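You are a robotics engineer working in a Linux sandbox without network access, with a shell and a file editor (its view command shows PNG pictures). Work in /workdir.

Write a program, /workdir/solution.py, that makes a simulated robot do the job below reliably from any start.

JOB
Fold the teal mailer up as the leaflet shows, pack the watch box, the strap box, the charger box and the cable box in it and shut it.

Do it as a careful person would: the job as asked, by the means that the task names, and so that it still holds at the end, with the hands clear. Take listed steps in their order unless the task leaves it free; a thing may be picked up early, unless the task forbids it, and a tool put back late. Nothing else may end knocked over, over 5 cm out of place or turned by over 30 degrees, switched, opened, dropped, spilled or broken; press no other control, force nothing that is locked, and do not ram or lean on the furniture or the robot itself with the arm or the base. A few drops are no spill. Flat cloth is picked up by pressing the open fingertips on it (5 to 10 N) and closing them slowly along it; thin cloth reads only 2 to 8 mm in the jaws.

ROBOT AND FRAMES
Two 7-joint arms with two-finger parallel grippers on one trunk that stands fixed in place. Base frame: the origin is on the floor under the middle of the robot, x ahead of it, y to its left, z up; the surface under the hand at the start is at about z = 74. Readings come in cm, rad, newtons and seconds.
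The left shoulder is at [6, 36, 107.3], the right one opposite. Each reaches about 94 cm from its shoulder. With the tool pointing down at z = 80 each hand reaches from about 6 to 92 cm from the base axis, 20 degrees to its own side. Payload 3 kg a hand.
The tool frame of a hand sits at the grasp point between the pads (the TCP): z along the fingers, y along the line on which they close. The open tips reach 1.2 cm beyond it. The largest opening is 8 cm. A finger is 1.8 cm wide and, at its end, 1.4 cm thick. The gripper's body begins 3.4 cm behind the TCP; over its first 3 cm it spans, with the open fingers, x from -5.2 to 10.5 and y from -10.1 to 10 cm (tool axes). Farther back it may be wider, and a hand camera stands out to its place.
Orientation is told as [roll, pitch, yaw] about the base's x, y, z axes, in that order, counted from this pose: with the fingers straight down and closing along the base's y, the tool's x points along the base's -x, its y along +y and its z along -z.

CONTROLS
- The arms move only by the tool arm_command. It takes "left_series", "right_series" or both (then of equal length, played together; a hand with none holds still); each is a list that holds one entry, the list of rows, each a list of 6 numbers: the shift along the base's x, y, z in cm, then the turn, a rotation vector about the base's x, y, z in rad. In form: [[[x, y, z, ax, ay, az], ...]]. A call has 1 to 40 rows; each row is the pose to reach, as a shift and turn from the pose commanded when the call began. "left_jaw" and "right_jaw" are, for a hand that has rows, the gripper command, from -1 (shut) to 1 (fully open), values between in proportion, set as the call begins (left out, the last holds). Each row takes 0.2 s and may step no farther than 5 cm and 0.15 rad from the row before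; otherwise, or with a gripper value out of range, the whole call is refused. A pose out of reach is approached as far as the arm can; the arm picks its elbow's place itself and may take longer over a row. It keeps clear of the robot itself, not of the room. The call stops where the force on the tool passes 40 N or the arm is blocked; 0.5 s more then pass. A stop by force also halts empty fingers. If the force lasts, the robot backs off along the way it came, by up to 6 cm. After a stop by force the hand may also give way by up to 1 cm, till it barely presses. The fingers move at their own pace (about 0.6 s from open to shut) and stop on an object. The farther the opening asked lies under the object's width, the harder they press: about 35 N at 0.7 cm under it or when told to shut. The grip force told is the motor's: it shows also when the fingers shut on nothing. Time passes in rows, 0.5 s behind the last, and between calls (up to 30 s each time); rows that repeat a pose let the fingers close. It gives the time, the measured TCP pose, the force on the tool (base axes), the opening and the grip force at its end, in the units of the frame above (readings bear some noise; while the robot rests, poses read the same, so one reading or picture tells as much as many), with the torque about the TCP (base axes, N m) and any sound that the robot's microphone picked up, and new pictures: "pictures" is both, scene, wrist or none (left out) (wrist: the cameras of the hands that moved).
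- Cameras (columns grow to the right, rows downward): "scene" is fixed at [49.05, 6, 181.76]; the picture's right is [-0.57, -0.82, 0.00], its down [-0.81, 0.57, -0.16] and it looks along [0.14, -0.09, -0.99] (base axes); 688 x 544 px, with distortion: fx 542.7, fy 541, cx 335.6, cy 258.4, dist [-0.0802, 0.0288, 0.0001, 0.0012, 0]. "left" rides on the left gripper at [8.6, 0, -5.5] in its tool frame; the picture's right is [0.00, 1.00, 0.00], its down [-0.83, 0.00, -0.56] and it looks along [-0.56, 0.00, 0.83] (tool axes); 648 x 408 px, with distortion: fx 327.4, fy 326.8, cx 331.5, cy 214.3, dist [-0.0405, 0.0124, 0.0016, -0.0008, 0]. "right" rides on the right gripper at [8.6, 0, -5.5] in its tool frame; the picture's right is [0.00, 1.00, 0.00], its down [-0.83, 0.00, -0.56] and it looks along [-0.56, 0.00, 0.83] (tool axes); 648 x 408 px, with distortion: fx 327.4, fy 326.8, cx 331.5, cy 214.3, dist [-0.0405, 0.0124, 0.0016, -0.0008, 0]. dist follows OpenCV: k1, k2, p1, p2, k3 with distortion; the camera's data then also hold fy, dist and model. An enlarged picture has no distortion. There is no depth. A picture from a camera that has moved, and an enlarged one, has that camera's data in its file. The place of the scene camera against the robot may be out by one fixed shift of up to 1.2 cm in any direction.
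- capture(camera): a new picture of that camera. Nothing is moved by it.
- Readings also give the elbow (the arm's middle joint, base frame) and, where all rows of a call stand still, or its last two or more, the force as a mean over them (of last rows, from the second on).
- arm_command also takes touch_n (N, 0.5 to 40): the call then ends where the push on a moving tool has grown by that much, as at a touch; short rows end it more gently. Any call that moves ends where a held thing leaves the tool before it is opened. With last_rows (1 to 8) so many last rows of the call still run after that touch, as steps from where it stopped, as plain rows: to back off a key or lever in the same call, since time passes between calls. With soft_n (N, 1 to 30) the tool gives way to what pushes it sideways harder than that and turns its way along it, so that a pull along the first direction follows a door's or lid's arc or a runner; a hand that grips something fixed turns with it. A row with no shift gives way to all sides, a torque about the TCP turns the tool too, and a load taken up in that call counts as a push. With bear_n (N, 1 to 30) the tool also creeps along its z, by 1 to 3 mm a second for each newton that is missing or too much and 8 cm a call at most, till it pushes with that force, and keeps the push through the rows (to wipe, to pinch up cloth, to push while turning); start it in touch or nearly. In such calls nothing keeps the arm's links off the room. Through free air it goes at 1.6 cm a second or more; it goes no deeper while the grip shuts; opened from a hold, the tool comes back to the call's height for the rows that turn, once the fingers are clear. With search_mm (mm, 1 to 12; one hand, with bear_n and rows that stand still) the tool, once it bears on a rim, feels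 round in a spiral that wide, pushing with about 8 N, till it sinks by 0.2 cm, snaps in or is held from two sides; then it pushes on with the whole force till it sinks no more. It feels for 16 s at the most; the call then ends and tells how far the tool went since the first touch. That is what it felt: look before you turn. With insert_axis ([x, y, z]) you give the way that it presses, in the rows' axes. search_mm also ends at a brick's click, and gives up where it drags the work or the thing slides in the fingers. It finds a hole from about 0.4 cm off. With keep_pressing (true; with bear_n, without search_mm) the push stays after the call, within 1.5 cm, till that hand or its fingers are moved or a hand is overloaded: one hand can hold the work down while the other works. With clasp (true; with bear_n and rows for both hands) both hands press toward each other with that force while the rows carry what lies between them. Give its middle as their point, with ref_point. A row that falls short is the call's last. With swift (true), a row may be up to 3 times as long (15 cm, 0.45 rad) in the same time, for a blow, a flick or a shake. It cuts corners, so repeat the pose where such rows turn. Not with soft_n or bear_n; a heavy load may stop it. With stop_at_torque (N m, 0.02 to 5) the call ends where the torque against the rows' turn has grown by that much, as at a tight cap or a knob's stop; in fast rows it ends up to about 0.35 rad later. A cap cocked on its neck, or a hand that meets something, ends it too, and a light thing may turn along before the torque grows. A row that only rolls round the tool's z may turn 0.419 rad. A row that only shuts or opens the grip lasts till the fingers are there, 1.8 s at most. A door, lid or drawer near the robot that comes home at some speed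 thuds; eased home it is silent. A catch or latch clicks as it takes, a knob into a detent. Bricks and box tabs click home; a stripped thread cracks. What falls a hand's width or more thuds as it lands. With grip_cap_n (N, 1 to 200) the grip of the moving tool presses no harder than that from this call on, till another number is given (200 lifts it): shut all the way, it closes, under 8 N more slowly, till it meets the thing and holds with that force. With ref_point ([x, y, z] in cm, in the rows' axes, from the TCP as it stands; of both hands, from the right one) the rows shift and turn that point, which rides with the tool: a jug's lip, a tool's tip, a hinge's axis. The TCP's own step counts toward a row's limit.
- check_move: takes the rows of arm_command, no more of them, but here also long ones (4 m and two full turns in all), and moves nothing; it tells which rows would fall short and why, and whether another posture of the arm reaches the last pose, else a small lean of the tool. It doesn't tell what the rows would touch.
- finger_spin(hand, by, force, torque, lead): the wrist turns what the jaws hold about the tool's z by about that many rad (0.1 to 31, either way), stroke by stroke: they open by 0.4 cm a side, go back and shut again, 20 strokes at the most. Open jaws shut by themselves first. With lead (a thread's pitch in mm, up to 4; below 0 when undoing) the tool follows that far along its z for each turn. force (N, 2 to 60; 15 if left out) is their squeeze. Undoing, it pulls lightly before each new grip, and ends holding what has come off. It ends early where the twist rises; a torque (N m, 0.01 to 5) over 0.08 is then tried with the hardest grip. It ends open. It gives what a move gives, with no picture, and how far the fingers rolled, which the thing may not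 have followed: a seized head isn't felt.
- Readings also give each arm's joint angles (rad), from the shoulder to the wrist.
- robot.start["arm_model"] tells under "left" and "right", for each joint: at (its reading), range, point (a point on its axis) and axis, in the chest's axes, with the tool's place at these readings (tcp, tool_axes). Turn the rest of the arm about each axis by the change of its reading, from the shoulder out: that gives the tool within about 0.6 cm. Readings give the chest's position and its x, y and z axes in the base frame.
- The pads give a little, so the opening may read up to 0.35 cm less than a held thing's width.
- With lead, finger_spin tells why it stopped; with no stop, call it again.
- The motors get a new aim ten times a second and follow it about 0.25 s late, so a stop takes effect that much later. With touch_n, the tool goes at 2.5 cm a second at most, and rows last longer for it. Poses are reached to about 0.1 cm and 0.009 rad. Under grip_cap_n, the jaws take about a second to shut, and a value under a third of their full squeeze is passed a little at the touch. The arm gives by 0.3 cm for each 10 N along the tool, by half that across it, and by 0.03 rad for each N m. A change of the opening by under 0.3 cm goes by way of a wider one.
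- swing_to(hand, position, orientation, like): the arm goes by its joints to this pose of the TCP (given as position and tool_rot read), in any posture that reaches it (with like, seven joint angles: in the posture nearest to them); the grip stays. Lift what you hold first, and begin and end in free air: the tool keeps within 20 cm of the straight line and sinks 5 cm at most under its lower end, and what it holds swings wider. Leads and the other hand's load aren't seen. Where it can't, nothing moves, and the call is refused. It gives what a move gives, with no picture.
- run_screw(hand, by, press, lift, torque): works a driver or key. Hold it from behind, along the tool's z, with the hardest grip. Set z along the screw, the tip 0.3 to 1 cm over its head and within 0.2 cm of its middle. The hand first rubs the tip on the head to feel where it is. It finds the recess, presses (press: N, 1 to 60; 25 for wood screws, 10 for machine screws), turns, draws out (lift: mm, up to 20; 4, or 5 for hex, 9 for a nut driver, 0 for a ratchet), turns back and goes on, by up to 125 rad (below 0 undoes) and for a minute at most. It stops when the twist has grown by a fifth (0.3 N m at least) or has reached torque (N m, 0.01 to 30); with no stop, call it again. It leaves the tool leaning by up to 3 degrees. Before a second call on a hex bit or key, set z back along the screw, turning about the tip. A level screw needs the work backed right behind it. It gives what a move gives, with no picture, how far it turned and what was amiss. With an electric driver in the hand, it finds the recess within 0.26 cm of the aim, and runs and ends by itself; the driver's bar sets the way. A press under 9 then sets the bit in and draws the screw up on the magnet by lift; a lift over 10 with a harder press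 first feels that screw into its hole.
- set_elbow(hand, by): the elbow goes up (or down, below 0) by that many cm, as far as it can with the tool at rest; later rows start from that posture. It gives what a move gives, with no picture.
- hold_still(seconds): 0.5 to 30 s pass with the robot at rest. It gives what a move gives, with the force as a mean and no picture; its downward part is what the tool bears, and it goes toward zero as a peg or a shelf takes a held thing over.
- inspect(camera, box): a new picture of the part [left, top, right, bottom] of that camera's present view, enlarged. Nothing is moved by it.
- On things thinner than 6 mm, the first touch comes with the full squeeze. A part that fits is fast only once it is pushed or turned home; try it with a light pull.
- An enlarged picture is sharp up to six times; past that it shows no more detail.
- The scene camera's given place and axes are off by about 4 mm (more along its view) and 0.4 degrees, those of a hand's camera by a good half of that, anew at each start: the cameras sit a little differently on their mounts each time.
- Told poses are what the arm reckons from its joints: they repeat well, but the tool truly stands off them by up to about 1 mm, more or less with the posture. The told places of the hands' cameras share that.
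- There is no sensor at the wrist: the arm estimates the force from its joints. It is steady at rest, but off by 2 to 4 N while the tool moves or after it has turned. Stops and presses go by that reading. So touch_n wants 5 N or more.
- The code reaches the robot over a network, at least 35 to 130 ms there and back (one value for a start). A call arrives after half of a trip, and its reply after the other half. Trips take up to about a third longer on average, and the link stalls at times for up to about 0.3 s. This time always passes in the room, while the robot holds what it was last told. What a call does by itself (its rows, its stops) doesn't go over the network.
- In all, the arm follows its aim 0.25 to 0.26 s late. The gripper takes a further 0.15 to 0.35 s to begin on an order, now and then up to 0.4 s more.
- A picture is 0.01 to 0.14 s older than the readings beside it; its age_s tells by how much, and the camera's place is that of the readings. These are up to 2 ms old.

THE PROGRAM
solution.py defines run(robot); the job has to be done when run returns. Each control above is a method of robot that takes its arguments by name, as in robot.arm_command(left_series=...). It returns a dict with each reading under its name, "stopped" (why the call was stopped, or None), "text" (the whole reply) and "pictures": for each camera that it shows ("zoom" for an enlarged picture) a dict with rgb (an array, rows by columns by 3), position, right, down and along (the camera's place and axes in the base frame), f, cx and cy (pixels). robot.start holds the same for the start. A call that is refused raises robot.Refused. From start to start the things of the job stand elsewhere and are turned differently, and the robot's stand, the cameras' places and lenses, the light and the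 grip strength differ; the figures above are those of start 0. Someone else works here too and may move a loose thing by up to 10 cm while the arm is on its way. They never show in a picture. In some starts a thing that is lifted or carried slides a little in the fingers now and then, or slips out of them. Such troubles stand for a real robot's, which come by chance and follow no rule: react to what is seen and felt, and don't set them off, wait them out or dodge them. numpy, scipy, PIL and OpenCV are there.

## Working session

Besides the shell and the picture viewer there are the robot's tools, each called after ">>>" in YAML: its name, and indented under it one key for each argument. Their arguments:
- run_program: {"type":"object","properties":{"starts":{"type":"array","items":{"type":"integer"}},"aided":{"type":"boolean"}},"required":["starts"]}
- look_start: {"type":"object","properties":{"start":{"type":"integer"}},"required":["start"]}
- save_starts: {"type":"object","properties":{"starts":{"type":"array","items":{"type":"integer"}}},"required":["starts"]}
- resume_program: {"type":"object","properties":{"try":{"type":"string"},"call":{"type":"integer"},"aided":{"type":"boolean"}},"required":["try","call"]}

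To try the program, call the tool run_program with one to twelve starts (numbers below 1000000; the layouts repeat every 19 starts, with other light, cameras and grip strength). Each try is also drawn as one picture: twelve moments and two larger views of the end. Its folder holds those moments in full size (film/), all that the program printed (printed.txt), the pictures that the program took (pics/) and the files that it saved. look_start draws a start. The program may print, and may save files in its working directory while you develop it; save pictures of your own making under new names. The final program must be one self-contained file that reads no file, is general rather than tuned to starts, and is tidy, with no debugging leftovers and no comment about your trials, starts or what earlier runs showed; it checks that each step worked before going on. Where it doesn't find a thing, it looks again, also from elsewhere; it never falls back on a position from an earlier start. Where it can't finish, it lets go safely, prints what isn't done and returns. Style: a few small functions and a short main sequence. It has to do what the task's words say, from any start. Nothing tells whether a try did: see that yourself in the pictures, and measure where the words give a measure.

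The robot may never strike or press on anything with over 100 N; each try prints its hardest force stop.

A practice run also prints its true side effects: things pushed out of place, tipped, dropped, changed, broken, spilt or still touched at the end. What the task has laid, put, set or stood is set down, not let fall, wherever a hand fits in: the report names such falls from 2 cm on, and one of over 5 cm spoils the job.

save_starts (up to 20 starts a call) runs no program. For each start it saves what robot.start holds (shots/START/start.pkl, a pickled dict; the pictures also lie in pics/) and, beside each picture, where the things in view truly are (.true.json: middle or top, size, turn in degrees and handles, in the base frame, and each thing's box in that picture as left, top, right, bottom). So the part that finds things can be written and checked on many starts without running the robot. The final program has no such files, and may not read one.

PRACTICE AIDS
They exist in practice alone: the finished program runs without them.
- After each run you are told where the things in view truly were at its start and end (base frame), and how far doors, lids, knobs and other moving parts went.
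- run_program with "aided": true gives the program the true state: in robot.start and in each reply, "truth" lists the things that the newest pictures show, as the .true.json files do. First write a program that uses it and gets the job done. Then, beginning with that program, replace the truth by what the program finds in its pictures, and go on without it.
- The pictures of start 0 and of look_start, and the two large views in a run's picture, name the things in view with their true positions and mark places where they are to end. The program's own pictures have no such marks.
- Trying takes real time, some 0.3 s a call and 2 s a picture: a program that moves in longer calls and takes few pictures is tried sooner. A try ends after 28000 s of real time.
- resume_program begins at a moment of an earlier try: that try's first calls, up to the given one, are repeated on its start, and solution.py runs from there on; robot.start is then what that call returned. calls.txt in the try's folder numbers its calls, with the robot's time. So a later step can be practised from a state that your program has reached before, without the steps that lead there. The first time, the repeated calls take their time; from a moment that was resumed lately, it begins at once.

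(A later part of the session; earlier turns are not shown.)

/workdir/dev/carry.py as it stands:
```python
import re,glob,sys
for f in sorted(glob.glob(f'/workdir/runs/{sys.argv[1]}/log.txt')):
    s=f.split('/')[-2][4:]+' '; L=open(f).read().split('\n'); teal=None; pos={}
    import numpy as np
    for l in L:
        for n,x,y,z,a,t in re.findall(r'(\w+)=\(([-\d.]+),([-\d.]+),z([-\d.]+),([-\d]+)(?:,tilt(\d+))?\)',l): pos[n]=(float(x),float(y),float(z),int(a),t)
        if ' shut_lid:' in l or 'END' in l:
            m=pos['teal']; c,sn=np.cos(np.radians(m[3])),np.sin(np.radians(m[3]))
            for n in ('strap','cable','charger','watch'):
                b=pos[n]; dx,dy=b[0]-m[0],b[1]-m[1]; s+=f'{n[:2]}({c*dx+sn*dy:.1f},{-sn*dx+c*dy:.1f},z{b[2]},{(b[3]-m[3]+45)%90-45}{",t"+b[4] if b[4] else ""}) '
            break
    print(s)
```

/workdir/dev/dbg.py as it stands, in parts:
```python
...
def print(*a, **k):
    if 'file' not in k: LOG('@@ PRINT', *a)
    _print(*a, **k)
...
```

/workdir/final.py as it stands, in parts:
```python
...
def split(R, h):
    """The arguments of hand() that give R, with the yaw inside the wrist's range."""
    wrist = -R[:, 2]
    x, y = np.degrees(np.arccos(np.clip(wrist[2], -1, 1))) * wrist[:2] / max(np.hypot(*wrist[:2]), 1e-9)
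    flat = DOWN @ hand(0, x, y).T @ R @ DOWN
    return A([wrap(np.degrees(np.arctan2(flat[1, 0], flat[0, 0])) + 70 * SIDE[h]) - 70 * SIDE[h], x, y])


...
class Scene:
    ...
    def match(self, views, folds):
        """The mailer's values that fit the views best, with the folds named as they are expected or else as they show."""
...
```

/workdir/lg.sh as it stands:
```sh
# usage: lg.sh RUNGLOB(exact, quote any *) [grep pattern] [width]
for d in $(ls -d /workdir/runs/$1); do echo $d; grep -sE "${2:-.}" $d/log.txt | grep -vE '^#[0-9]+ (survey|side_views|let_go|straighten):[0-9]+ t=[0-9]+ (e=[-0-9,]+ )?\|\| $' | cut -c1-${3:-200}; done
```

```bash
cd /workdir; for s in 198 204; do sh lg.sh 061_start$s 'raise_side|fold_side|press_rim|take_front|@@ look|PRINT' 230 2>/dev/null | awk '/look/{l=$0} /raise_side/&&!f{f=1; print l} f{print}' | head -64; done
```

```text
@@ look13 #160 (58.5,-0.1,-0.1) err=(0.16,-0.00,-0.1) left front ear=102 left back ear=82 front=84 back=74 miss=0.03 1.2s
#165 raise_side:875 t=414 L p=[-0.04,23.76,3.04] F=[3,-1,-1] || 
#166 raise_side:876 t=415 R p=[-5.7,-6.98,6.04] F=[-1,0,1] w=0.29 || teal=(58.5,-0.2,z2.7,0,tilt11) f=87 Rout=7 Rtop=2 Rin=2 
#167 raise_side:877 t=416 L p=[0.01,21.07,3.09] F=[3,2,-2] || 
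#168 raise_side:878 t=418 L p=[0.03,19.88,6.71] F=[3,-2,-4] || Lin=5 Ltop=5 Lout=10 
#169 raise_side:879 t=419 L p=[-0.1,17.14,7.36] F=[1,-1,-2] R p=[-5.7,-6.2,4.51] F=[-1,-2,6] w=0.29 || teal=(58.6,-0.1,z0.2,0) Lin=8 Ltop=10 f=90 Lout=42 Rout=1 
#170 raise_side:881 t=423 L p=[-1.21,14.36,10.61] F=[0,1,-1] || Lin=5 Ltop=6 Lout=67 LfE=88 LbE=81 
#171 raise_side:882 t=424 L p=[-1.06,10.9,11.26] F=[1,2,0] || Lout=87 LfE=89 LbE=88 
#172 fold_side:897 t=427 L p=[-1.0,8.43,8.94] F=[0,4,2] w=4.54 || Ltop=58 Lin=14 Lout=90 LbE=98 
#173 fold_side:899 t=429 L p=[-0.79,8.17,4.03] F=[0,-5,10] w=4.73 || Lin=98 Ltop=42 LbE=91 
#174 press_rim:888 t=433 L p=[-0.64,8.08,3.1] F=[-4,-2,27] w=4.93 || Lin=105 Lout=89 Ltop=40 LbE=89 
#175 press_rim:888 t=435 L p=[-0.63,8.08,3.07] F=[-4,-4,27] w=4.9 || Lin=102 Ltop=43 
#176 press_rim:888 t=438 L p=[-0.63,8.06,3.05] F=[-4,-4,26] w=4.82 || Lin=100 Ltop=46 
#177 press_rim:888 t=441 L p=[-0.6,8.04,3.04] F=[-5,-6,27] w=4.79 || Lin=97 Ltop=49 
#178 press_rim:888 t=444 L p=[-0.6,8.04,3.02] F=[-5,-6,26] w=4.75 || Lin=94 Ltop=52 b=77 
#179 press_rim:888 t=446 L p=[-0.59,8.03,3.0] F=[-2,-6,26] w=4.7 || Lin=93 Ltop=55 
#180 press_rim:888 t=449 L p=[-0.69,8.03,2.98] F=[-3,-7,25] w=4.66 || Lin=90 Ltop=57 
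#181 press_rim:888 t=452 L p=[-0.69,8.03,2.96] F=[-2,-8,26] w=4.66 || Lin=88 Ltop=60 
#182 press_rim:888 t=455 L p=[-0.68,8.03,2.94] F=[-2,-8,25] w=4.66 || Lin=86 Ltop=62 b=79 
#183 press_rim:888 t=458 L p=[-0.7,8.03,2.93] F=[-3,-7,25] w=4.66 || Lin=83 Ltop=64 
#184 fold_side:901 t=459 L p=[-0.86,8.33,3.13] F=[0,-1,-2] w=2.45 || teal=(58.5,0.2,z0.2,0) Lin=102 Ltop=59 
#185 fold_side:902 t=460 L p=[-0.75,8.74,3.13] F=[-1,5,-1] w=1.48 STOP:stopped in row 2 (left hand): the held thing left the tool; the commanded pose is now the  || Lin=113 
#186 fold_side:902 t=462 L p=[-0.78,8.99,3.19] F=[1,3,-3] w=0.97 || Lout=90 Lin=120 b=81 
#187 press_rim:888 t=465 L p=[-0.74,9.0,2.92] F=[-8,9,25] w=1.03 || teal=(58.5,-0.1,z0.2,0) Lin=114 Ltop=64 
#188 press_rim:888 t=468 L p=[-0.72,8.98,2.87] F=[-7,8,27] w=1.04 || Lin=109 Ltop=69 b=82 
#189 press_rim:888 t=471 L p=[-0.69,8.97,2.87] F=[-8,9,29] w=1.04 || 
#190 press_rim:888 t=473 L p=[-0.67,8.96,2.86] F=[-7,9,29] w=1.04 || 
#191 press_rim:888 t=476 L p=[-0.65,8.95,2.86] F=[-6,8,29] w=1.04 || 
#192 press_rim:888 t=479 L p=[-0.64,8.94,2.86] F=[-5,9,29] w=1.04 || 
#193 press_rim:888 t=482 L p=[-0.72,8.94,2.86] F=[-5,9,29] w=1.04 || 
#194 press_rim:888 t=484 L p=[-0.7,8.92,2.88] F=[-4,8,28] w=1.04 || 
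#195 press_rim:888 t=487 L p=[-0.69,8.91,2.88] F=[-4,8,28] w=1.04 || 
#196 press_rim:888 t=490 L p=[-0.68,8.91,2.88] F=[-4,8,28] w=1.04 || 
#197 fold_side:904 t=492 L p=[-0.93,8.47,3.0] F=[0,-1,1] w=3.55 || teal=(58.5,0.2,z0.2,0) Lout=88 Lin=96 Ltop=61 
#198 press_rim:888 t=495 L p=[-0.86,8.32,2.72] F=[-9,0,20] w=3.55 || Lin=70 Ltop=86 
#199 fold_side:906 t=497 L p=[-0.95,8.56,8.63] F=[0,1,-1] w=3.55 || Lin=68 Ltop=47 LfE=86 Lout=51 LbE=81 
@@ look14 #208 (58.7,0.1,0.1) err=(0.22,-0.06,0.1) left wall=49 left rim=64 left lining=50 front=83 back=81 miss=0.03 1.4s
#209 take_front:805 t=519 R p=[-5.34,-8.13,9.2] F=[0,-1,1] w=4.5 e=30,-25 || 
#210 take_front:806 t=521 R p=[-5.35,-6.21,4.52] F=[0,0,1] w=4.5 e=30,-23 || 
#211 take_front:807 t=522 R p=[-5.65,-6.13,4.55] F=[0,0,1] w=0.29 e=30,-23 || teal=(58.8,0.1,z0.2,0) f=90 b=81 LfE=86 
#212 take_front:814 t=523 R p=[-5.63,-6.13,4.55] F=[-3,0,8] w=0.29 e=30,-23 || 
#213 raise_side:875 t=529 L p=[-0.07,23.69,3.06] F=[2,-1,-3] || 
#214 raise_side:876 t=530 R p=[-5.68,-6.83,6.06] F=[-1,0,0] w=0.29 || teal=(58.8,-0.1,z2.6,0,tilt11) f=87 Rout=6 LfE=84 
#215 raise_side:877 t=532 L p=[-0.06,20.86,3.06] F=[3,-2,-4] || LbE=78 
#216 raise_side:878 t=533 L p=[-0.11,19.75,6.65] F=[2,1,-3] || 
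#217 raise_side:879 t=535 L p=[-0.06,17.25,7.32] F=[2,-2,-3] R p=[-5.65,-6.1,4.56] F=[-4,-3,7] w=0.29 || teal=(58.8,0.0,z0.1,0) f=90 Rout=1 LfE=87 
#218 raise_side:881 t=538 L p=[-0.93,14.38,10.61] F=[1,1,0] || 
#219 raise_side:882 t=539 L p=[-0.93,10.93,11.21] F=[1,2,1] || 
#220 fold_side:897 t=542 L p=[-0.89,8.49,8.85] F=[1,2,-1] w=4.57 || 
#221 fold_side:899 t=544 L p=[-0.9,7.41,7.34] F=[-3,2,4] w=5.06 STOP:stopped in row 5 (left hand): the force on the tool passed its limit at 55 N (the readings || Lout=47 LbE=77 
@@ PRINT fold_side: a move was stopped (stopped in row 5 (left hand): the force on the tool passed its limit at 55 N (the readings are from after the stop); the commanded pose is now the measured one)
@@ look15 #231 (59.1,-0.0,0.0) err=(0.17,-0.04,0.0) left wall=47 left rim=57 left lining=59 front=84 back=78 miss=0.02 1.5s
#232 take_front:805 t=568 R p=[-5.45,-8.06,9.18] F=[0,-1,0] w=4.46 e=31,-28 || 
#233 take_front:806 t=569 R p=[-5.51,-6.24,4.51] F=[0,-1,0] w=4.46 e=31,-27 || 
#234 take_front:807 t=571 R p=[-5.72,-6.15,4.5] F=[-1,0,0] w=0.29 e=31,-27 || teal=(59.1,-0.1,z0.2,0) f=90 b=77 LfE=86 
#235 take_front:811 t=572 R p=[-5.64,-6.07,4.59] F=[0,-1,1] w=0.29 e=31,-27 || teal=(58.0,-0.1,z0.2,0) 
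#236 take_front:814 t=573 R p=[-5.65,-6.1,4.48] F=[-1,0,5] w=0.29 e=31,-27 || 
#237 raise_side:875 t=579 L p=[0.03,23.65,3.03] F=[2,-1,-4] || 
#238 raise_side:876 t=580 R p=[-5.68,-6.85,6.02] F=[-1,0,1] w=0.29 || teal=(58.0,-0.2,z2.7,0,tilt12) f=87 Rout=6 LfE=84 
#239 raise_side:877 t=582 L p=[-0.05,20.88,3.06] F=[3,-1,-2] || LbE=75 
#240 raise_side:878 t=583 L p=[-0.02,19.91,6.71] F=[3,-1,-3] || 
#241 raise_side:879 t=584 L p=[-0.04,17.23,7.28] F=[3,-1,-1] R p=[-5.64,-6.09,4.5] F=[-1,-1,8] w=0.29 || teal=(58.0,-0.1,z0.1,0) f=90 Rout=1 LfE=86 
#242 raise_side:881 t=588 L p=[-0.92,14.37,10.58] F=[0,2,0] || 
#243 raise_side:882 t=589 L p=[-0.94,10.8,11.3] F=[-1,3,1] || 
@@ look11 #146 (58.3,-0.1,-0.0) err=(0.10,0.05,-0.0) left front ear=91 left back ear=81 front=85 back=75 miss=0.04 1.2s
#151 raise_side:875 t=380 L p=[-0.12,23.77,3.06] F=[-1,-2,0] || 
#152 raise_side:876 t=381 R p=[-5.73,-6.8,5.97] F=[-2,1,2] w=0.27 || teal=(58.4,-0.4,z2.7,0,tilt11) f=87 Rout=7 Rtop=2 Rin=2 
#153 raise_side:877 t=383 L p=[-0.2,21.11,3.06] F=[-1,1,1] || 
#154 raise_side:878 t=384 L p=[-0.25,19.97,6.62] F=[-1,1,0] || Lin=4 Ltop=5 Lout=9 
#155 raise_side:879 t=386 L p=[-0.24,17.4,7.34] F=[0,0,0] R p=[-5.79,-5.94,4.48] F=[-4,-3,9] w=0.27 || teal=(58.5,-0.4,z0.2,0) Lin=8 Ltop=9 f=90 Lout=41 Rout=1 
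#156 raise_side:881 t=389 L p=[-1.25,14.53,10.63] F=[0,1,1] || Lin=5 Ltop=6 Lout=66 LfE=88 LbE=80 
#157 raise_side:882 t=390 L p=[-1.17,10.97,11.25] F=[-1,1,1] || Lout=86 LfE=89 LbE=88 
#158 fold_side:897 t=393 L p=[-0.95,8.63,8.97] F=[0,4,2] w=4.61 || Ltop=57 Lin=14 Lout=90 LbE=98 
#159 fold_side:899 t=395 L p=[-0.93,8.47,4.29] F=[-2,-7,17] w=4.73 || Lin=100 Ltop=40 LbE=91 b=74 
#160 press_rim:888 t=397 L p=[-0.77,7.89,3.22] F=[0,-3,1] w=5.12 STOP:stopped in row 7 (left hand): the force on the tool passed its limit at 40 N (the readings || Lin=104 Lout=89 Ltop=35 LbE=89 
@@ PRINT fold_side: a move was stopped (stopped in row 7 (left hand): the force on the tool passed its limit at 40 N (the readings are from after the stop); the commanded pose is now the measured one)
@@ look12 #169 (58.9,0.2,-0.5) err=(0.08,0.05,-0.5) left wall=47 left rim=83 left lining=60 front=85 back=72 miss=0.06 1.4s
#170 take_front:805 t=419 R p=[-5.72,-7.95,9.15] F=[-1,0,2] w=4.51 e=32,-25 || 
#171 take_front:806 t=421 R p=[-5.65,-6.12,4.48] F=[-2,0,2] w=4.51 e=32,-23 || 
#172 take_front:807 t=423 R p=[-5.75,-6.03,4.51] F=[-3,1,2] w=0.27 e=32,-23 || f=90 
#173 take_front:814 t=424 R p=[-5.75,-6.02,4.5] F=[-4,1,10] w=0.27 e=32,-23 || 
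#174 raise_side:875 t=430 L p=[-0.31,23.79,3.02] F=[1,0,0] || 
#175 raise_side:876 t=431 R p=[-5.73,-6.82,5.96] F=[0,-1,0] w=0.27 || teal=(59.0,-0.1,z2.6,-1,tilt11) f=87 Rout=6 
#176 raise_side:877 t=432 L p=[-0.35,21.01,3.02] F=[-1,0,2] || 
#177 raise_side:878 t=434 L p=[-0.32,19.94,6.69] F=[0,-3,0] || 
#178 raise_side:879 t=435 L p=[-0.23,17.28,7.34] F=[0,0,1] R p=[-5.73,-6.04,4.53] F=[-4,-1,11] w=0.27 || teal=(59.0,0.0,z0.2,-1) f=90 Rout=1 
#179 raise_side:881 t=438 L p=[-1.04,14.47,10.49] F=[-2,-1,2] || 
#180 raise_side:882 t=440 L p=[-1.03,11.05,11.23] F=[-2,0,1] || 
#181 fold_side:897 t=442 L p=[-1.0,8.52,8.85] F=[1,0,2] w=4.62 || Lin=60 Ltop=30 
#182 fold_side:899 t=444 L p=[-0.95,7.66,7.51] F=[0,-1,3] w=5.0 STOP:stopped in row 5 (left hand): the force on the tool passed its limit at 45 N (the readings || Lin=75 Ltop=38 Lout=46 
@@ PRINT fold_side: a move was stopped (stopped in row 5 (left hand): the force on the tool passed its limit at 45 N (the readings are from after the stop); the commanded pose is now the measured one)
@@ look13 #192 (59.2,0.1,-1.0) err=(0.12,0.08,-0.0) left wall=48 left rim=80 left lining=0 front=85 back=71 miss=0.05 1.3s
#193 take_front:805 t=467 R p=[-5.48,-8.01,9.13] F=[-1,1,3] w=4.51 e=31,-28 || 
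#194 take_front:806 t=469 R p=[-5.52,-6.11,4.49] F=[-3,0,1] w=4.51 e=31,-27 || 
#195 take_front:807 t=471 R p=[-5.73,-6.1,4.51] F=[-3,1,2] w=0.27 e=31,-27 || teal=(59.3,0.0,z0.2,-1) f=90 lid=-1 
#196 take_front:811 t=472 R p=[-5.78,-6.02,4.57] F=[-1,0,1] w=0.27 e=31,-27 || teal=(58.2,-0.2,z0.2,0) 
#197 take_front:814 t=472 R p=[-5.78,-6.11,4.51] F=[-1,-1,6] w=0.27 e=31,-27 || 
#198 raise_side:875 t=478 L p=[-0.19,23.77,3.03] F=[0,-3,0] || 
#199 raise_side:876 t=479 R p=[-5.81,-6.75,5.99] F=[-3,1,1] w=0.27 || teal=(58.2,-0.3,z2.6,0,tilt11) f=87 Rout=6 
#200 raise_side:877 t=481 L p=[-0.2,20.95,3.04] F=[1,-1,0] || 
#201 raise_side:878 t=482 L p=[-0.23,19.92,6.65] F=[0,-2,0] || 
#202 raise_side:879 t=484 L p=[-0.15,17.29,7.33] F=[0,0,0] R p=[-5.79,-6.03,4.5] F=[-2,0,8] w=0.27 || teal=(58.2,-0.2,z0.2,0) f=90 Rout=1 
#203 raise_side:881 t=487 L p=[-0.99,14.46,10.57] F=[0,0,0] || 
#204 raise_side:882 t=488 L p=[-0.99,11.01,11.24] F=[-2,0,0] || 
#205 fold_side:897 t=490 L p=[-1.0,8.39,8.86] F=[0,-1,0] w=4.62 || Lin=60 Ltop=30 
#206 fold_side:899 t=492 L p=[-0.96,7.62,7.53] F=[-2,0,8] w=4.62 STOP:stopped in row 5 (left hand): the force on the tool passed its limit at 59 N (the readings || Lin=75 Ltop=38 
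@@ PRINT fold_side: a move was stopped (stopped in row 5 (left hand): the force on the tool passed its limit at 59 N (the readings are from after the stop); the commanded pose is now the measured one)
@@ look14 #215 (58.4,-0.1,-0.4) err=(0.09,-0.01,-0.4) left wall=48 left rim=79 left lining=1 front=86 back=71 miss=0.04 1.3s
#216 take_front:805 t=514 R p=[-5.51,-8.03,9.13] F=[-3,1,2] w=4.51 e=34,-27 || 
#217 take_front:806 t=516 R p=[-5.54,-6.12,4.51] F=[-2,2,1] w=4.51 e=34,-25 || 
#218 take_front:807 t=517 R p=[-5.74,-6.03,4.5] F=[-3,2,2] w=0.27 e=34,-25 || teal=(58.5,-0.2,z0.2,0) f=90 
#219 take_front:814 t=518 R p=[-5.73,-6.02,4.46] F=[-5,2,6] w=0.27 e=34,-25 || 
#220 raise_side:875 t=524 L p=[-0.05,23.64,3.04] F=[0,-1,0] || 
#221 raise_side:876 t=525 R p=[-5.7,-6.81,6.01] F=[-2,2,1] w=0.27 || teal=(58.5,-0.3,z2.7,0,tilt11) f=87 Rout=6 
#222 raise_side:877 t=526 L p=[-0.02,20.86,3.0] F=[0,-1,2] || 
#223 raise_side:878 t=528 L p=[0.01,19.87,6.59] F=[0,-1,-1] || 
#224 raise_side:879 t=529 L p=[-0.35,17.18,7.3] F=[0,-1,0] R p=[-5.65,-6.14,4.45] F=[-3,1,9] w=0.27 || teal=(58.5,-0.2,z0.2,-1) f=90 Rout=1 
#225 raise_side:881 t=533 L p=[-1.06,14.35,10.54] F=[-1,0,0] || 
#226 raise_side:882 t=534 L p=[-1.21,10.87,11.21] F=[-1,0,1] || 
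#227 fold_side:897 t=536 L p=[-1.15,8.46,8.83] F=[0,1,1] w=4.62 || Lin=60 Ltop=30 
#228 fold_side:899 t=538 L p=[-1.12,7.52,7.56] F=[-1,-1,5] w=4.62 STOP:stopped in row 5 (left hand): the force on the tool passed its limit at 56 N (the readings || Lin=75 Ltop=38 
@@ PRINT fold_side: a move was stopped (stopped in row 5 (left hand): the force on the tool passed its limit at 56 N (the readings are from after the stop); the commanded pose is now the measured one)
@@ look15 #237 (58.8,-0.2,-0.8) err=(0.09,-0.00,0.2) left wall=48 left rim=79 left lining=0 front=85 back=71 miss=0.04 1.4s
@@ PRINT Stopped, as fold_side left did not work. Not done: folding the mailer, packing the watch box, packing the strap box, packing the charger box, packing the cable box, shutting the mailer.
```

```bash
cd /workdir; sh lg.sh 061_start199 'fold_side|press_rim|PRINT' 170 2>/dev/null | head -30; cat > dev/sides.py <<'E'
"""per run: back wall angle after each stage and how the side-wall pressing went"""
import re,glob,sys
for f in sorted(sum((glob.glob(f'/workdir/runs/{g}/log.txt') for g in sys.argv[1:]),[])):
    b=0; s=f.split('/')[-2]+' '; last=None; bmax=0; cnt=0; top=''
    for l in open(f):
        m=re.match(r'#\d+ (\w+):(\d+)',l); fn=m[1] if m else 'look'
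        for v in re.findall(r' b=(-?\d+)',l): b=int(v); bmax=max(bmax,b)
        if last=='press_rim' and fn!='press_rim': s+=f'P{cnt}(b{b},top{top}{c}) '; cnt=0
        if fn=='press_rim':
            if not cnt: c=''
            cnt+=1; top=(re.findall(r'top=(\d+)',l) or [top])[-1]; c+='*'*l.count('click')+'!'*('limit' in l)
        if l.startswith('@@ look') and 'back=' in l and bmax>60: s+=f'|b{b} '
        if 'fold_wing' in l: break
        last=fn
    print(s,'bmax',bmax)
E
python3 dev/sides.py '059_*' '061_*'
```

```text
/workdir/runs/061_start199
#177 fold_side:897 t=456 L p=[-0.69,8.53,8.98] F=[0,5,4] w=4.56 || Ltop=57 Lin=14 Lout=90 LbE=98 
#178 fold_side:899 t=459 L p=[-0.68,8.34,4.1] F=[-2,-3,15] w=4.63 || Lin=98 Ltop=43 LbE=91 b=74 
#179 press_rim:888 t=462 L p=[-0.56,8.09,3.08] F=[-7,-3,28] w=4.7 || Lin=106 Lout=89 Ltop=40 LbE=89 
#180 press_rim:888 t=465 L p=[-0.55,8.1,3.05] F=[-6,-2,27] w=4.7 || Lin=103 Ltop=44 b=76 
#181 press_rim:888 t=468 L p=[-0.54,8.09,3.01] F=[-5,-2,27] w=4.65 || Lin=99 Ltop=48 
#182 press_rim:888 t=470 L p=[-0.53,8.08,2.99] F=[-4,-1,26] w=4.63 || Lin=96 Ltop=51 
#183 press_rim:888 t=473 L p=[-0.52,8.08,2.97] F=[-6,-4,28] w=4.62 || Lin=93 Ltop=54 b=78 
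#184 press_rim:888 t=476 L p=[-0.52,8.09,2.95] F=[-2,-7,27] w=4.61 || Lin=91 Ltop=56 
#185 press_rim:888 t=479 L p=[-0.52,8.09,2.93] F=[-2,-8,27] w=4.61 || Lin=89 Ltop=59 
#186 press_rim:888 t=482 L p=[-0.52,8.08,2.91] F=[-2,-6,28] w=4.61 || Lin=86 Ltop=62 
#187 press_rim:888 t=484 L p=[-0.53,8.09,2.89] F=[-2,-7,27] w=4.61 || Lin=84 Ltop=64 b=80 
#188 fold_side:901 t=486 L p=[-0.48,8.44,3.03] F=[1,2,0] w=2.31 STOP:stopped in row 3 (left hand): the held thing left the tool; the commanded pose is now the  || teal=(5
#189 fold_side:902 t=488 L p=[-0.39,9.09,3.16] F=[1,3,0] w=0.9 || Lout=90 Lin=121 
#190 press_rim:888 t=491 L p=[-0.59,9.09,2.92] F=[-9,8,26] w=0.9 || Lin=119 Ltop=60 b=82 
#191 press_rim:888 t=494 L p=[-0.56,9.08,2.9] F=[-10,10,31] w=0.9 || 
#192 press_rim:888 t=497 L p=[-0.54,9.07,2.89] F=[-9,10,30] w=0.9 || Lin=117 Ltop=62 
#193 press_rim:888 t=500 L p=[-0.54,9.07,2.91] F=[-8,9,29] w=0.9 || 
#194 press_rim:888 t=502 L p=[-0.52,9.06,2.9] F=[-8,9,29] w=0.9 || 
#195 press_rim:888 t=505 L p=[-0.5,9.05,2.9] F=[-7,8,29] w=0.91 || Lin=116 Ltop=64 
#196 press_rim:888 t=508 L p=[-0.49,9.04,2.89] F=[-7,8,28] w=0.91 || 
#197 press_rim:888 t=511 L p=[-0.56,9.05,2.88] F=[-6,9,28] w=0.91 || 
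#198 press_rim:888 t=513 L p=[-0.55,9.04,2.87] F=[-6,8,27] w=0.91 || Ltop=66 
#199 press_rim:888 t=516 L p=[-0.54,9.03,2.87] F=[-5,9,29] w=0.91 || Lin=114 
#200 fold_side:904 t=518 L p=[-0.61,8.84,2.94] F=[-1,0,2] w=3.51 || Lout=89 Lin=99 Ltop=61 
#201 press_rim:888 t=521 L p=[-0.66,8.67,2.66] F=[-8,2,25] w=3.51 || Lin=73 Ltop=87 b=83 
#202 fold_side:906 t=523 L p=[-0.52,8.88,8.51] F=[-1,1,0] w=3.51 || Lin=70 Ltop=46 LfE=86 Lout=51 LbE=81 
#223 fold_side:897 t=568 L p=[-1.03,8.36,8.93] F=[-1,3,1] w=4.65 || 
#224 fold_side:899 t=570 L p=[-1.04,7.54,7.35] F=[0,2,5] w=4.66 STOP:stopped in row 5 (left hand): the force on the tool passed its limit at 46 N (the readings || Lout=49
@@ PRINT fold_side: a move was stopped (stopped in row 5 (left hand): the force on the tool passed its limit at 46 N (the readings are from after the stop); the commanded
059_start0 |b84 |b78 |b76 P9(b80,top68) P3(b84,top81**) P1(b84,top89) |b84 P1(b84,top89) P1(b84,top86**) P1(b84,top90) |b84  bmax 146
059_start1 |b84 |b74 |b78 P10(b80,top70) P2(b83,top80**) P1(b83,top89) |b84 P1(b84,top89) P1(b84,top83**) P1(b84,top90) |b84  bmax 146
059_start11  bmax 0
059_start2 |b84 |b74 |b75 P10(b80,top67) P3(b83,top80**) P1(b83,top89) |b83 P1(b83,top89) P1(b83,top83**) P1(b83,top90) |b83  bmax 145
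059_start4 |b84 |b78 |b78 P9(b80,top72) P6(b83,top79**) P1(b83,top88) |b83 P1(b83,top88) P1(b83,top82**) P1(b83,top90) |b83  bmax 146
059_start5 |b84 |b78 |b76 P9(b81,top73) P2(b83,top81**) P1(b83,top89) |b83 P1(b83,top89) P1(b83,top86**) P1(b83,top90) |b83  bmax 146
059_start7 |b84 |b77 |b77 P10(b80,top70) P3(b82,top80**) P1(b84,top89) |b84 P1(b84,top89) P1(b84,top86**) P1(b84,top90) |b84  bmax 146
059_start9 |b85 |b78 |b78 P7(b79,top66) P3(b83,top80**) P1(b83,top89) |b83 P1(b83,top89) P1(b83,top82**) P1(b83,top90) |b83  bmax 146
061_start196 |b84 |b74 |b78 P10(b80,top68) P4(b82,top80**) P1(b84,top88) |b84 P1(b84,top88) P1(b84,top87**) P4(b84,top90) |b84  bmax 146
061_start198 |b84 |b76 |b76 P10(b79,top64) P10(b82,top69) P1(b82,top86) |b82 |b79 |b77 |b76  bmax 145
061_start199 |b84 |b77 |b77 P9(b80,top64) P10(b82,top66) P1(b83,top87) |b83 |b80 |b77 |b75  bmax 146
061_start200 |b84 |b77 |b77 P10(b79,top64) P4(b82,top80**) P1(b84,top88) |b84 P1(b84,top88) P1(b84,top82**) P1(b84,top90) |b84  bmax 145
061_start201 |b84 |b78 |b78 P9(b80,top73) P2(b82,top80**) P1(b84,top89) |b84 P1(b84,top89) P1(b84,top89**) P1(b84,top89) |b84  bmax 146
061_start202 |b85 |b78 |b76 P10(b81,top73) P2(b83,top84**) P1(b83,top89) |b83 P1(b83,top89) P1(b83,top85**) P1(b83,top89) |b83  bmax 147
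061_start203 |b84 |b76 |b78 P9(b81,top71) P3(b83,top80**) P1(b83,top88) |b83 P1(b83,top88) P11(b83,top89**) P1(b83,top89) |b85  bmax 146
061_start204 |b84 |b74 |b77 P1(b74,top35!) |b74 |b74 |b74 |b74  bmax 145
061_start205 |b85 |b75 |b78 P10(b80,top68) P6(b82,top80**) P1(b84,top89) |b84 P1(b84,top89) P1(b84,top83**) P1(b84,top90) |b84  bmax 147
061_start206 |b85 |b78 |b78 P10(b80,top67) P3(b83,top81**) P1(b83,top88) |b83 P1(b83,top88) P1(b83,top82**) P1(b83,top89) |b83  bmax 146
061_start207 |b84 |b77 |b77 P10(b80,top64) P4(b82,top80**) P10(b84,top88) |b84 P1(b84,top88) P1(b84,top86**) P1(b84,top90) |b84  bmax 145
061_start208 |b84 |b78 |b78 P8(b80,top65) P3(b82,top79**) P1(b84,top89) |b84 P1(b84,top89) P1(b84,top89**) P1(b84,top89) |b84  bmax 146
```

```bash
cd /workdir; sh lg.sh 061_start198 'fold_back|hold_down|bear_down|fold_ears|@@ look' 200 2>/dev/null | awk '/fold_back/&&!f{f=1} f{print}' | head -42
```

```text
#98 fold_back:785 t=221 R p=[29.34,1.12,6.28] F=[2,-1,1] || 
#99 fold_back:786 t=222 R p=[28.14,1.09,3.36] F=[4,-1,0] || 
#100 fold_back:787 t=226 R p=[6.78,1.0,22.06] F=[2,-2,0] || tuck=3 lid=11 b=81 
#101 fold_back:788 t=228 R p=[-2.74,1.05,19.68] F=[3,0,0] || lid=10 
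#102 fold_back:789 t=230 R p=[4.29,0.99,14.12] F=[2,0,1] || lid=5 tuck=1 b=99 
#103 fold_back:790 t=232 R p=[3.44,1.05,4.84] F=[2,1,3] || b=133 lid=1 
#104 fold_back:791 t=234 R p=[3.13,1.08,4.28] F=[7,-2,14] || b=140 LbE=-6 RbE=-6 
#105 fold_back:792 t=240 || b=145 LbE=-20 RbE=-20 
#106 fold_back:793 t=244 R p=[14.82,1.31,24.74] F=[1,-1,0] || LbE=-7 b=84 
@@ look11 #113 (51.3,-5.9,-10.9) err=(0.12,-0.01,0.1) back=83 tilt=1 lid=4 front=83 miss=0.04 1.3s
#119 fold_ears:839 t=277 R p=[11.37,-18.62,11.13] F=[-1,0,0] w=7.58 || 
#120 fold_ears:840 t=279 R p=[6.96,-16.16,3.69] F=[-1,-1,0] w=7.58 || 
#121 fold_ears:841 t=281 R p=[0.7,-15.07,3.82] F=[1,-2,1] w=7.6 || RbE=40 
#122 fold_ears:842 t=284 R p=[0.76,-5.94,4.18] F=[-2,-1,2] w=2.56 || RbE=126 b=77 
#123 fold_ears:843 t=291 || 
#124 fold_ears:844 t=295 R p=[2.38,-16.49,9.42] F=[0,-2,1] w=2.54 || RbE=74 
#125 fold_ears:845 t=299 R p=[-8.54,-10.98,3.62] F=[0,-1,0] || 
#126 fold_ears:846 t=302 R p=[-3.21,-7.67,3.57] F=[2,-2,1] || RfE=148 b=76 
#127 fold_ears:847 t=309 || 
#128 fold_ears:848 t=311 R p=[-3.08,-12.08,8.76] F=[1,0,-1] || RfE=86 
@@ look12 #137 (58.3,0.0,-0.2) err=(0.15,0.02,-0.2) right front ear=91 right back ear=82 front=83 back=75 miss=0.03 1.3s
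#142 fold_ears:839 t=345 L p=[11.53,18.93,11.04] F=[1,-4,-3] w=7.6 || 
#143 fold_ears:840 t=347 L p=[7.04,16.42,3.61] F=[4,-3,-2] w=7.6 || 
#144 fold_ears:841 t=349 L p=[0.79,15.27,3.79] F=[5,-2,-3] w=7.61 || LbE=38 
#145 fold_ears:842 t=353 L p=[0.76,5.96,4.02] F=[0,1,0] w=2.5 || teal=(58.4,-0.1,z0.2,0) LbE=125 b=77 
#146 fold_ears:843 t=360 || b=76 
#147 fold_ears:844 t=364 L p=[2.5,16.6,9.34] F=[1,-2,-3] w=2.5 || LbE=73 
#148 fold_ears:845 t=369 L p=[-8.47,11.25,3.66] F=[1,1,0] || 
#149 fold_ears:846 t=372 L p=[-3.18,7.91,3.53] F=[0,2,1] || LfE=145 
#150 fold_ears:847 t=379 || 
#151 fold_ears:848 t=381 L p=[-2.98,12.26,8.69] F=[1,0,0] || LfE=84 
@@ look13 #160 (58.5,-0.1,-0.1) err=(0.16,-0.00,-0.1) left front ear=102 left back ear=82 front=84 back=74 miss=0.03 1.2s
@@ look14 #208 (58.7,0.1,0.1) err=(0.22,-0.06,0.1) left wall=49 left rim=64 left lining=50 front=83 back=81 miss=0.03 1.4s
@@ look15 #231 (59.1,-0.0,0.0) err=(0.17,-0.04,0.0) left wall=47 left rim=57 left lining=59 front=84 back=78 miss=0.02 1.5s
@@ look16 #254 (58.3,-0.1,-0.2) err=(0.18,-0.11,-0.2) left wall=46 left rim=45 left lining=72 front=84 back=75 miss=0.02 1.7s
@@ look17 #276 (58.6,-0.1,-0.4) err=(0.16,-0.03,-0.4) left wall=45 left rim=24 left lining=92 front=83 back=74 miss=0.02 1.4s
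```

```bash
cd /workdir; python3 - <<'E'
import re,glob,numpy as np
T={}
for f in sorted(glob.glob('runs/059_*/log.txt')+glob.glob('runs/061_*/log.txt')):
    top={'L':0,'R':0}
    for l in open(f):
        for k,v in re.findall(r'([LR])top=(-?\d+)',l): top[k]=int(v)
        m=re.match(r'#\d+ press_rim:\d+ t=\d+ ([LR]) p=\[.*?,.*?,(.*?)\] F=\[.*?,.*?,(.*?)\] w=([\d.]+)',l)
        if m and float(m[4])>3: T.setdefault((m[1],top[m[1]]//5*5),[]).append((float(m[2]),int(m[3])))
for k in sorted(T): a=np.array(T[k]); print(k,len(a),a[:,0].min(),a[:,0].max(),'F',a[:,1].min(),a[:,1].max())
E
sh lg.sh 061_start203 'fold_side|press_rim' 200 2>/dev/null | grep ' R p' | cut -c1-190 | head -24
```

```text
('L', 35) 3 3.13 3.22 F 1.0 30.0
('L', 40) 21 3.05 3.19 F 25.0 31.0
('L', 45) 25 3.01 3.17 F 26.0 31.0
('L', 50) 23 2.97 3.15 F 26.0 31.0
('L', 55) 30 2.93 3.13 F 25.0 30.0
('L', 60) 36 2.89 3.06 F 25.0 29.0
('L', 65) 22 2.88 2.97 F 24.0 29.0
('L', 70) 10 2.87 2.92 F 26.0 28.0
('L', 85) 27 2.62 2.77 F 20.0 30.0
('R', 85) 5 2.63 2.69 F 22.0 26.0
('R', 90) 30 2.61 2.74 F 19.0 31.0
#183 fold_side:897 t=456 R p=[-0.96,-8.55,8.95] F=[0,-2,2] w=4.58 || Rtop=59 Rin=12 Rout=90 RbE=90 
#184 fold_side:899 t=458 R p=[-0.93,-8.81,3.58] F=[0,1,4] w=4.64 || Rin=61 Rtop=90 
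#185 press_rim:888 t=462 R p=[-0.95,-8.77,2.65] F=[-9,-2,22] w=4.64 || Rin=64 
#186 fold_side:901 t=463 R p=[-0.88,-8.59,3.18] F=[1,1,0] w=2.48 || teal=(58.1,-0.4,z0.2,-1) Rin=76 Rout=89 Rtop=87 
#187 fold_side:902 t=465 R p=[-0.83,-8.97,3.31] F=[2,-2,2] w=0.92 || Rin=110 Rtop=70 
#188 press_rim:888 t=467 R p=[-0.73,-8.96,2.68] F=[-1,-2,2] w=0.96 STOP:stopped in row 8 (right hand): the held thing left the tool; the commanded pose is now the HEARD:click, click || Rin=9
#189 press_rim:888 t=470 R p=[-0.7,-8.96,2.65] F=[-7,-4,22] w=0.96 || 
#190 press_rim:888 t=473 R p=[-0.66,-8.94,2.64] F=[-11,-6,33] w=0.96 || 
#191 press_rim:888 t=476 R p=[-0.8,-9.02,2.64] F=[-11,-6,33] w=0.96 || teal=(58.1,-0.1,z0.2,0) 
#192 press_rim:888 t=479 R p=[-0.88,-9.01,2.64] F=[-10,-6,33] w=0.96 || 
#193 press_rim:888 t=481 R p=[-0.86,-9.0,2.64] F=[-9,-5,32] w=0.96 || 
#194 press_rim:888 t=484 R p=[-0.84,-9.0,2.64] F=[-9,-5,32] w=0.96 || 
#195 press_rim:888 t=487 R p=[-0.83,-8.99,2.64] F=[-8,-5,32] w=0.96 || 
#196 press_rim:888 t=490 R p=[-0.81,-8.99,2.64] F=[-8,-5,32] w=0.96 || 
#197 press_rim:888 t=492 R p=[-0.79,-9.0,2.66] F=[-7,-4,32] w=0.96 || 
#198 press_rim:888 t=495 R p=[-0.78,-9.0,2.66] F=[-7,-4,32] w=0.96 || 
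#199 fold_side:904 t=497 R p=[-0.81,-9.03,2.87] F=[-1,0,0] w=3.46 || 
#200 press_rim:888 t=500 R p=[-0.82,-8.91,2.63] F=[-11,-4,26] w=3.46 || Rout=90 
#201 fold_side:906 t=502 R p=[-0.81,-9.09,8.39] F=[0,0,1] w=3.46 || 
```

```bash
cd /workdir; sh lg.sh 061_start200 'pick|@@ box|PRINT|make_room' 170 2>/dev/null | tail -42; sh lg.sh 061_start207 'pick|@@ box|PRINT' 170 2>/dev/null | grep -B14 -A3 PRINT;  sh lg.sh 061_start203 'pick|pack|@@ box|PRINT' 200 2>/dev/null | grep -B6 -A10 PRINT; python3 dev/carry.py '061_*'
```

```text
@@ box21 strap box (53.9,38.3,70.7) err=(0.18,0.08,-0.3)
#298 pick:541 t=726 L p=[-4.04,38.24,4.48] F=[1,1,3] w=5.0 || 
#299 pick:542 t=727 L p=[-4.05,38.26,1.99] F=[-1,1,1] w=5.0 || 
#300 pick:543 t=729 L p=[-4.04,38.26,1.98] F=[-1,2,2] w=2.66 || 
#301 pick:545 t=731 L p=[-4.04,38.25,4.94] F=[1,2,0] w=2.66 || strap=(53.8,38.2,z3.8,-109) 
@@ box strap box (59.7,-0.0,90.1) err=(-0.26,0.07,-0.9)
#312 make_room:613 t=756 R p=[-3.55,0.06,9.03] F=[0,1,0] || 
#313 make_room:614 t=764 R p=[-1.35,0.0,8.99] F=[1,0,-2] || teal=(59.0,0.1,z0.1,1) watch=(62.0,-0.2,z1.2,90) strap=(62.0,-0.1,z2.9,-89) 
@@ box strap box (62.3,-0.1,91.5) err=(0.29,0.03,0.5)
#318 pick:537 t=774 R p=[-9.1,-34.09,13.19] F=[1,0,1] w=6.8 || 
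@@ box24 charger box (59.6,-57.4,9.1) err=(8.96,-23.44,8.1)
#320 pick:537 t=777 R p=[-0.43,-57.52,18.17] F=[0,-2,2] w=6.8 || 
@@ box25 charger box (71.6,-46.8,77.6) err=(21.03,-12.85,-13.4)
#322 pick:537 t=780 R p=[11.83,-47.11,13.14] F=[1,1,1] w=6.8 || 
@@ box26 charger box NONE
@@ PRINT pack: the charger box was not gripped
@@ box charger box (50.4,-34.1,0.3) err=(-0.16,-0.09,-0.7)
#328 pick:537 t=791 R p=[-9.13,-34.12,13.2] F=[0,-1,0] w=6.8 || 
@@ box28 charger box (59.1,-57.0,5.6) err=(8.48,-23.03,4.6)
#330 pick:537 t=794 R p=[-0.99,-57.16,18.26] F=[1,-1,1] w=6.8 || 
@@ box29 charger box (71.8,-47.3,68.2) err=(21.21,-13.28,-22.8)
#332 pick:537 t=797 R p=[11.94,-47.56,13.24] F=[2,0,-1] w=6.8 || 
@@ box30 charger box NONE
@@ PRINT pack: the charger box was not gripped
@@ box charger box (50.5,-34.1,0.2) err=(-0.10,-0.09,-0.8)
#338 pick:537 t=808 R p=[-9.04,-34.18,13.21] F=[3,-2,2] w=6.8 || 
@@ box32 charger box (58.6,-57.2,-0.0) err=(7.99,-23.17,-1.0)
#340 pick:537 t=811 R p=[-1.45,-57.27,18.24] F=[1,0,1] w=6.8 || 
@@ box33 charger box (72.0,-46.7,80.3) err=(21.37,-12.71,-10.7)
#342 pick:537 t=814 R p=[12.16,-47.01,13.13] F=[2,-2,0] w=6.8 || 
@@ box34 charger box NONE
@@ PRINT pack: the charger box was not gripped
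@@ box charger box (50.4,-34.1,0.4) err=(-0.16,-0.10,-0.6)
#348 pick:537 t=824 R p=[-9.06,-34.16,13.17] F=[2,0,2] w=6.8 || 
@@ box36 charger box (58.7,-57.1,3.4) err=(8.15,-23.14,2.4)
#350 pick:537 t=828 R p=[-1.31,-57.26,18.14] F=[0,0,1] w=6.8 || 
@@ box37 charger box (71.1,-46.7,77.9) err=(20.46,-12.71,-13.1)
#352 pick:537 t=830 R p=[11.22,-47.0,13.16] F=[1,-2,2] w=6.8 || 
@@ box38 charger box (76.4,-45.1,35.1) err=(25.85,-11.07,34.1)
@@ PRINT pack: the charger box was not gripped
@@ box charger box (50.4,-34.1,0.1) err=(-0.17,-0.09,-0.9)
@@ PRINT Stopped, as pack charger box did not work. Not done: packing the charger box, packing the cable box, shutting the mailer.
#38 pick:543 t=74 R p=[-6.31,28.54,2.0] F=[-1,-1,0] w=4.53 || cable=(80.4,-11.7,z0.8,-145) 
#39 pick:545 t=75 R p=[-6.41,28.52,4.99] F=[2,-2,-3] w=4.53 || cable=(80.4,-11.7,z3.8,-145) 
#342 pick:537 t=868 L p=[3.83,43.99,13.17] F=[2,-1,0] w=6.99 || 
@@ box24 watch box (61.8,44.2,-2.2) err=(-0.09,0.40,-2.2)
#344 pick:541 t=871 L p=[3.84,44.1,4.56] F=[-1,1,1] w=6.99 || 
#345 pick:542 t=872 L p=[3.83,44.11,2.06] F=[0,0,-1] w=6.99 || 
#346 pick:543 t=874 L p=[3.87,44.11,2.1] F=[0,1,-1] w=4.74 || watch=(61.9,44.3,z0.9,-1) 
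#347 pick:545 t=876 L p=[3.84,44.15,5.12] F=[0,0,0] w=4.74 || watch=(61.9,44.4,z3.9,-1) 
@@ box watch box (59.5,0.2,90.4) err=(0.11,0.13,-0.6)
#357 pick:537 t=903 L p=[-7.6,44.32,12.99] F=[-1,-1,0] w=5.01 || 
@@ box26 strap box (50.4,44.2,76.5) err=(0.10,0.06,0.5)
#359 pick:541 t=905 L p=[-7.52,44.05,4.51] F=[2,-1,-1] w=5.01 || strap=(49.7,38.3,z0.8,-103) 
#360 pick:542 t=906 L p=[-7.63,44.02,1.95] F=[0,0,0] w=5.01 || 
#361 pick:543 t=909 L p=[-7.56,44.03,1.97] F=[0,-1,-2] || 
@@ PRINT pack: the strap box was not gripped
@@ box strap box (49.1,38.1,76.9) err=(-0.65,-0.24,-0.1)
#366 pick:537 t=924 L p=[-8.31,38.57,13.01] F=[1,1,-1] w=5.01 || 
@@ box28 strap box (49.8,38.4,77.7) err=(0.07,0.12,0.7)
#288 pick:541 t=706 L p=[17.69,32.93,4.44] F=[0,0,0] w=4.96 || 
#289 pick:542 t=707 L p=[17.74,32.95,1.94] F=[0,1,1] w=4.96 || 
#290 pick:543 t=709 L p=[17.74,32.95,1.94] F=[0,1,2] w=2.68 || 
#291 pick:545 t=710 L p=[17.72,32.91,4.96] F=[0,0,0] w=2.68 || strap=(76.7,32.0,z3.8,120) 
#292 pack:598 t=715 L p=[-2.56,5.83,10.03] F=[-1,-2,0] STOP:stopped in row 20 (left hand): the held thing left the tool; the commanded pose is now the || strap=(57.5,16.1,z0.8,88) 
#293 pack:598 t=716 L p=[0.92,0.31,9.49] F=[0,0,0] || 
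@@ PRINT pack: the strap box slipped
@@ box strap box (56.6,16.2,87.7) err=(-0.93,0.10,-0.3)
#298 pick:537 t=730 L p=[-0.94,16.33,13.01] F=[1,0,2] w=4.96 || 
@@ box19 strap box (57.5,16.0,87.8) err=(-0.03,-0.12,-0.2)
#300 pick:541 t=732 L p=[-1.03,16.27,4.53] F=[-2,0,1] w=4.96 || 
#301 pick:542 t=733 L p=[-0.99,16.31,1.96] F=[0,1,1] w=4.96 || 
#302 pick:543 t=735 L p=[-1.0,16.28,1.99] F=[-1,1,1] w=2.68 || 
#303 pick:545 t=736 L p=[-0.96,16.26,5.02] F=[1,1,-1] w=2.68 || strap=(57.5,16.1,z3.8,88) 
#304 pack:598 t=740 L p=[0.92,-0.07,9.49] F=[0,1,0] w=2.68 || strap=(59.0,-0.3,z8.3,88,tilt10) 
#305 pack:602 t=743 L p=[1.01,-0.02,4.72] F=[-1,-1,0] w=2.68 || strap=(59.1,-0.2,z3.6,88,tilt10) 
@@ box strap box (58.9,-0.3,88.6) err=(-0.12,-0.09,0.6)
start196 st(2.9,-0.2,z2.9,-1) ca(-2.1,-2.8,z1.1,0) ch(-2.2,2.9,z1.2,0) wa(2.9,0.3,z1.2,0) 
start198 st(13.3,31.6,z0.8,23) ca(18.3,-23.9,z0.9,0) ch(2.3,-30.9,z1.0,0) wa(-2.2,33.8,z0.9,-39) 
start199 st(17.3,34.8,z0.8,33) ca(15.8,-24.7,z0.8,-19) ch(22.0,-32.6,z1.0,-1) wa(-0.9,37.7,z0.9,21) 
start200 st(3.0,-0.3,z2.9,0) ca(4.2,-27.7,z0.8,-4) ch(-9.0,-33.9,z1.0,0) wa(3.0,-0.4,z1.2,-1) 
start201 st(2.9,-0.0,z2.9,-2) ca(-1.8,-3.0,z1.1,1) ch(-1.9,2.9,z1.2,0) wa(2.9,-0.0,z1.2,0) 
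start202 st(2.6,0.1,z2.9,1) ca(-2.1,-3.2,z1.1,0) ch(-2.1,2.8,z1.2,1) wa(2.6,-0.0,z1.2,1) 
start203 st(2.5,-0.1,z2.9,-5) ca(-2.1,-2.9,z1.1,-2) ch(-2.0,2.8,z1.2,-1) wa(2.6,-0.6,z1.2,-3) 
start204 st(17.8,26.7,z0.8,-45) ca(20.8,-23.7,z0.8,-19) ch(2.8,-30.9,z0.9,1,t1) wa(7.9,38.8,z0.9,-36) 
start205 st(3.0,-0.2,z2.9,-2) ca(-2.1,-2.7,z1.1,-1) ch(-2.1,2.9,z1.2,0) wa(3.1,-0.3,z1.2,-1) 
start206 st(3.1,0.1,z2.9,0) ca(-1.9,-2.9,z1.1,1) ch(-2.0,2.9,z1.2,0) wa(3.2,-0.1,z1.2,1) 
start207 st(2.9,0.0,z2.9,-2) ca(-2.1,-2.8,z1.1,-1) ch(-2.2,3.0,z1.2,-1) wa(3.0,0.1,z1.2,0) 
start208 st(3.2,-0.1,z2.9,-1) ca(-2.0,-3.0,z1.1,1) ch(-2.2,2.8,z1.2,1) wa(3.1,-0.3,z1.2,1) 
```

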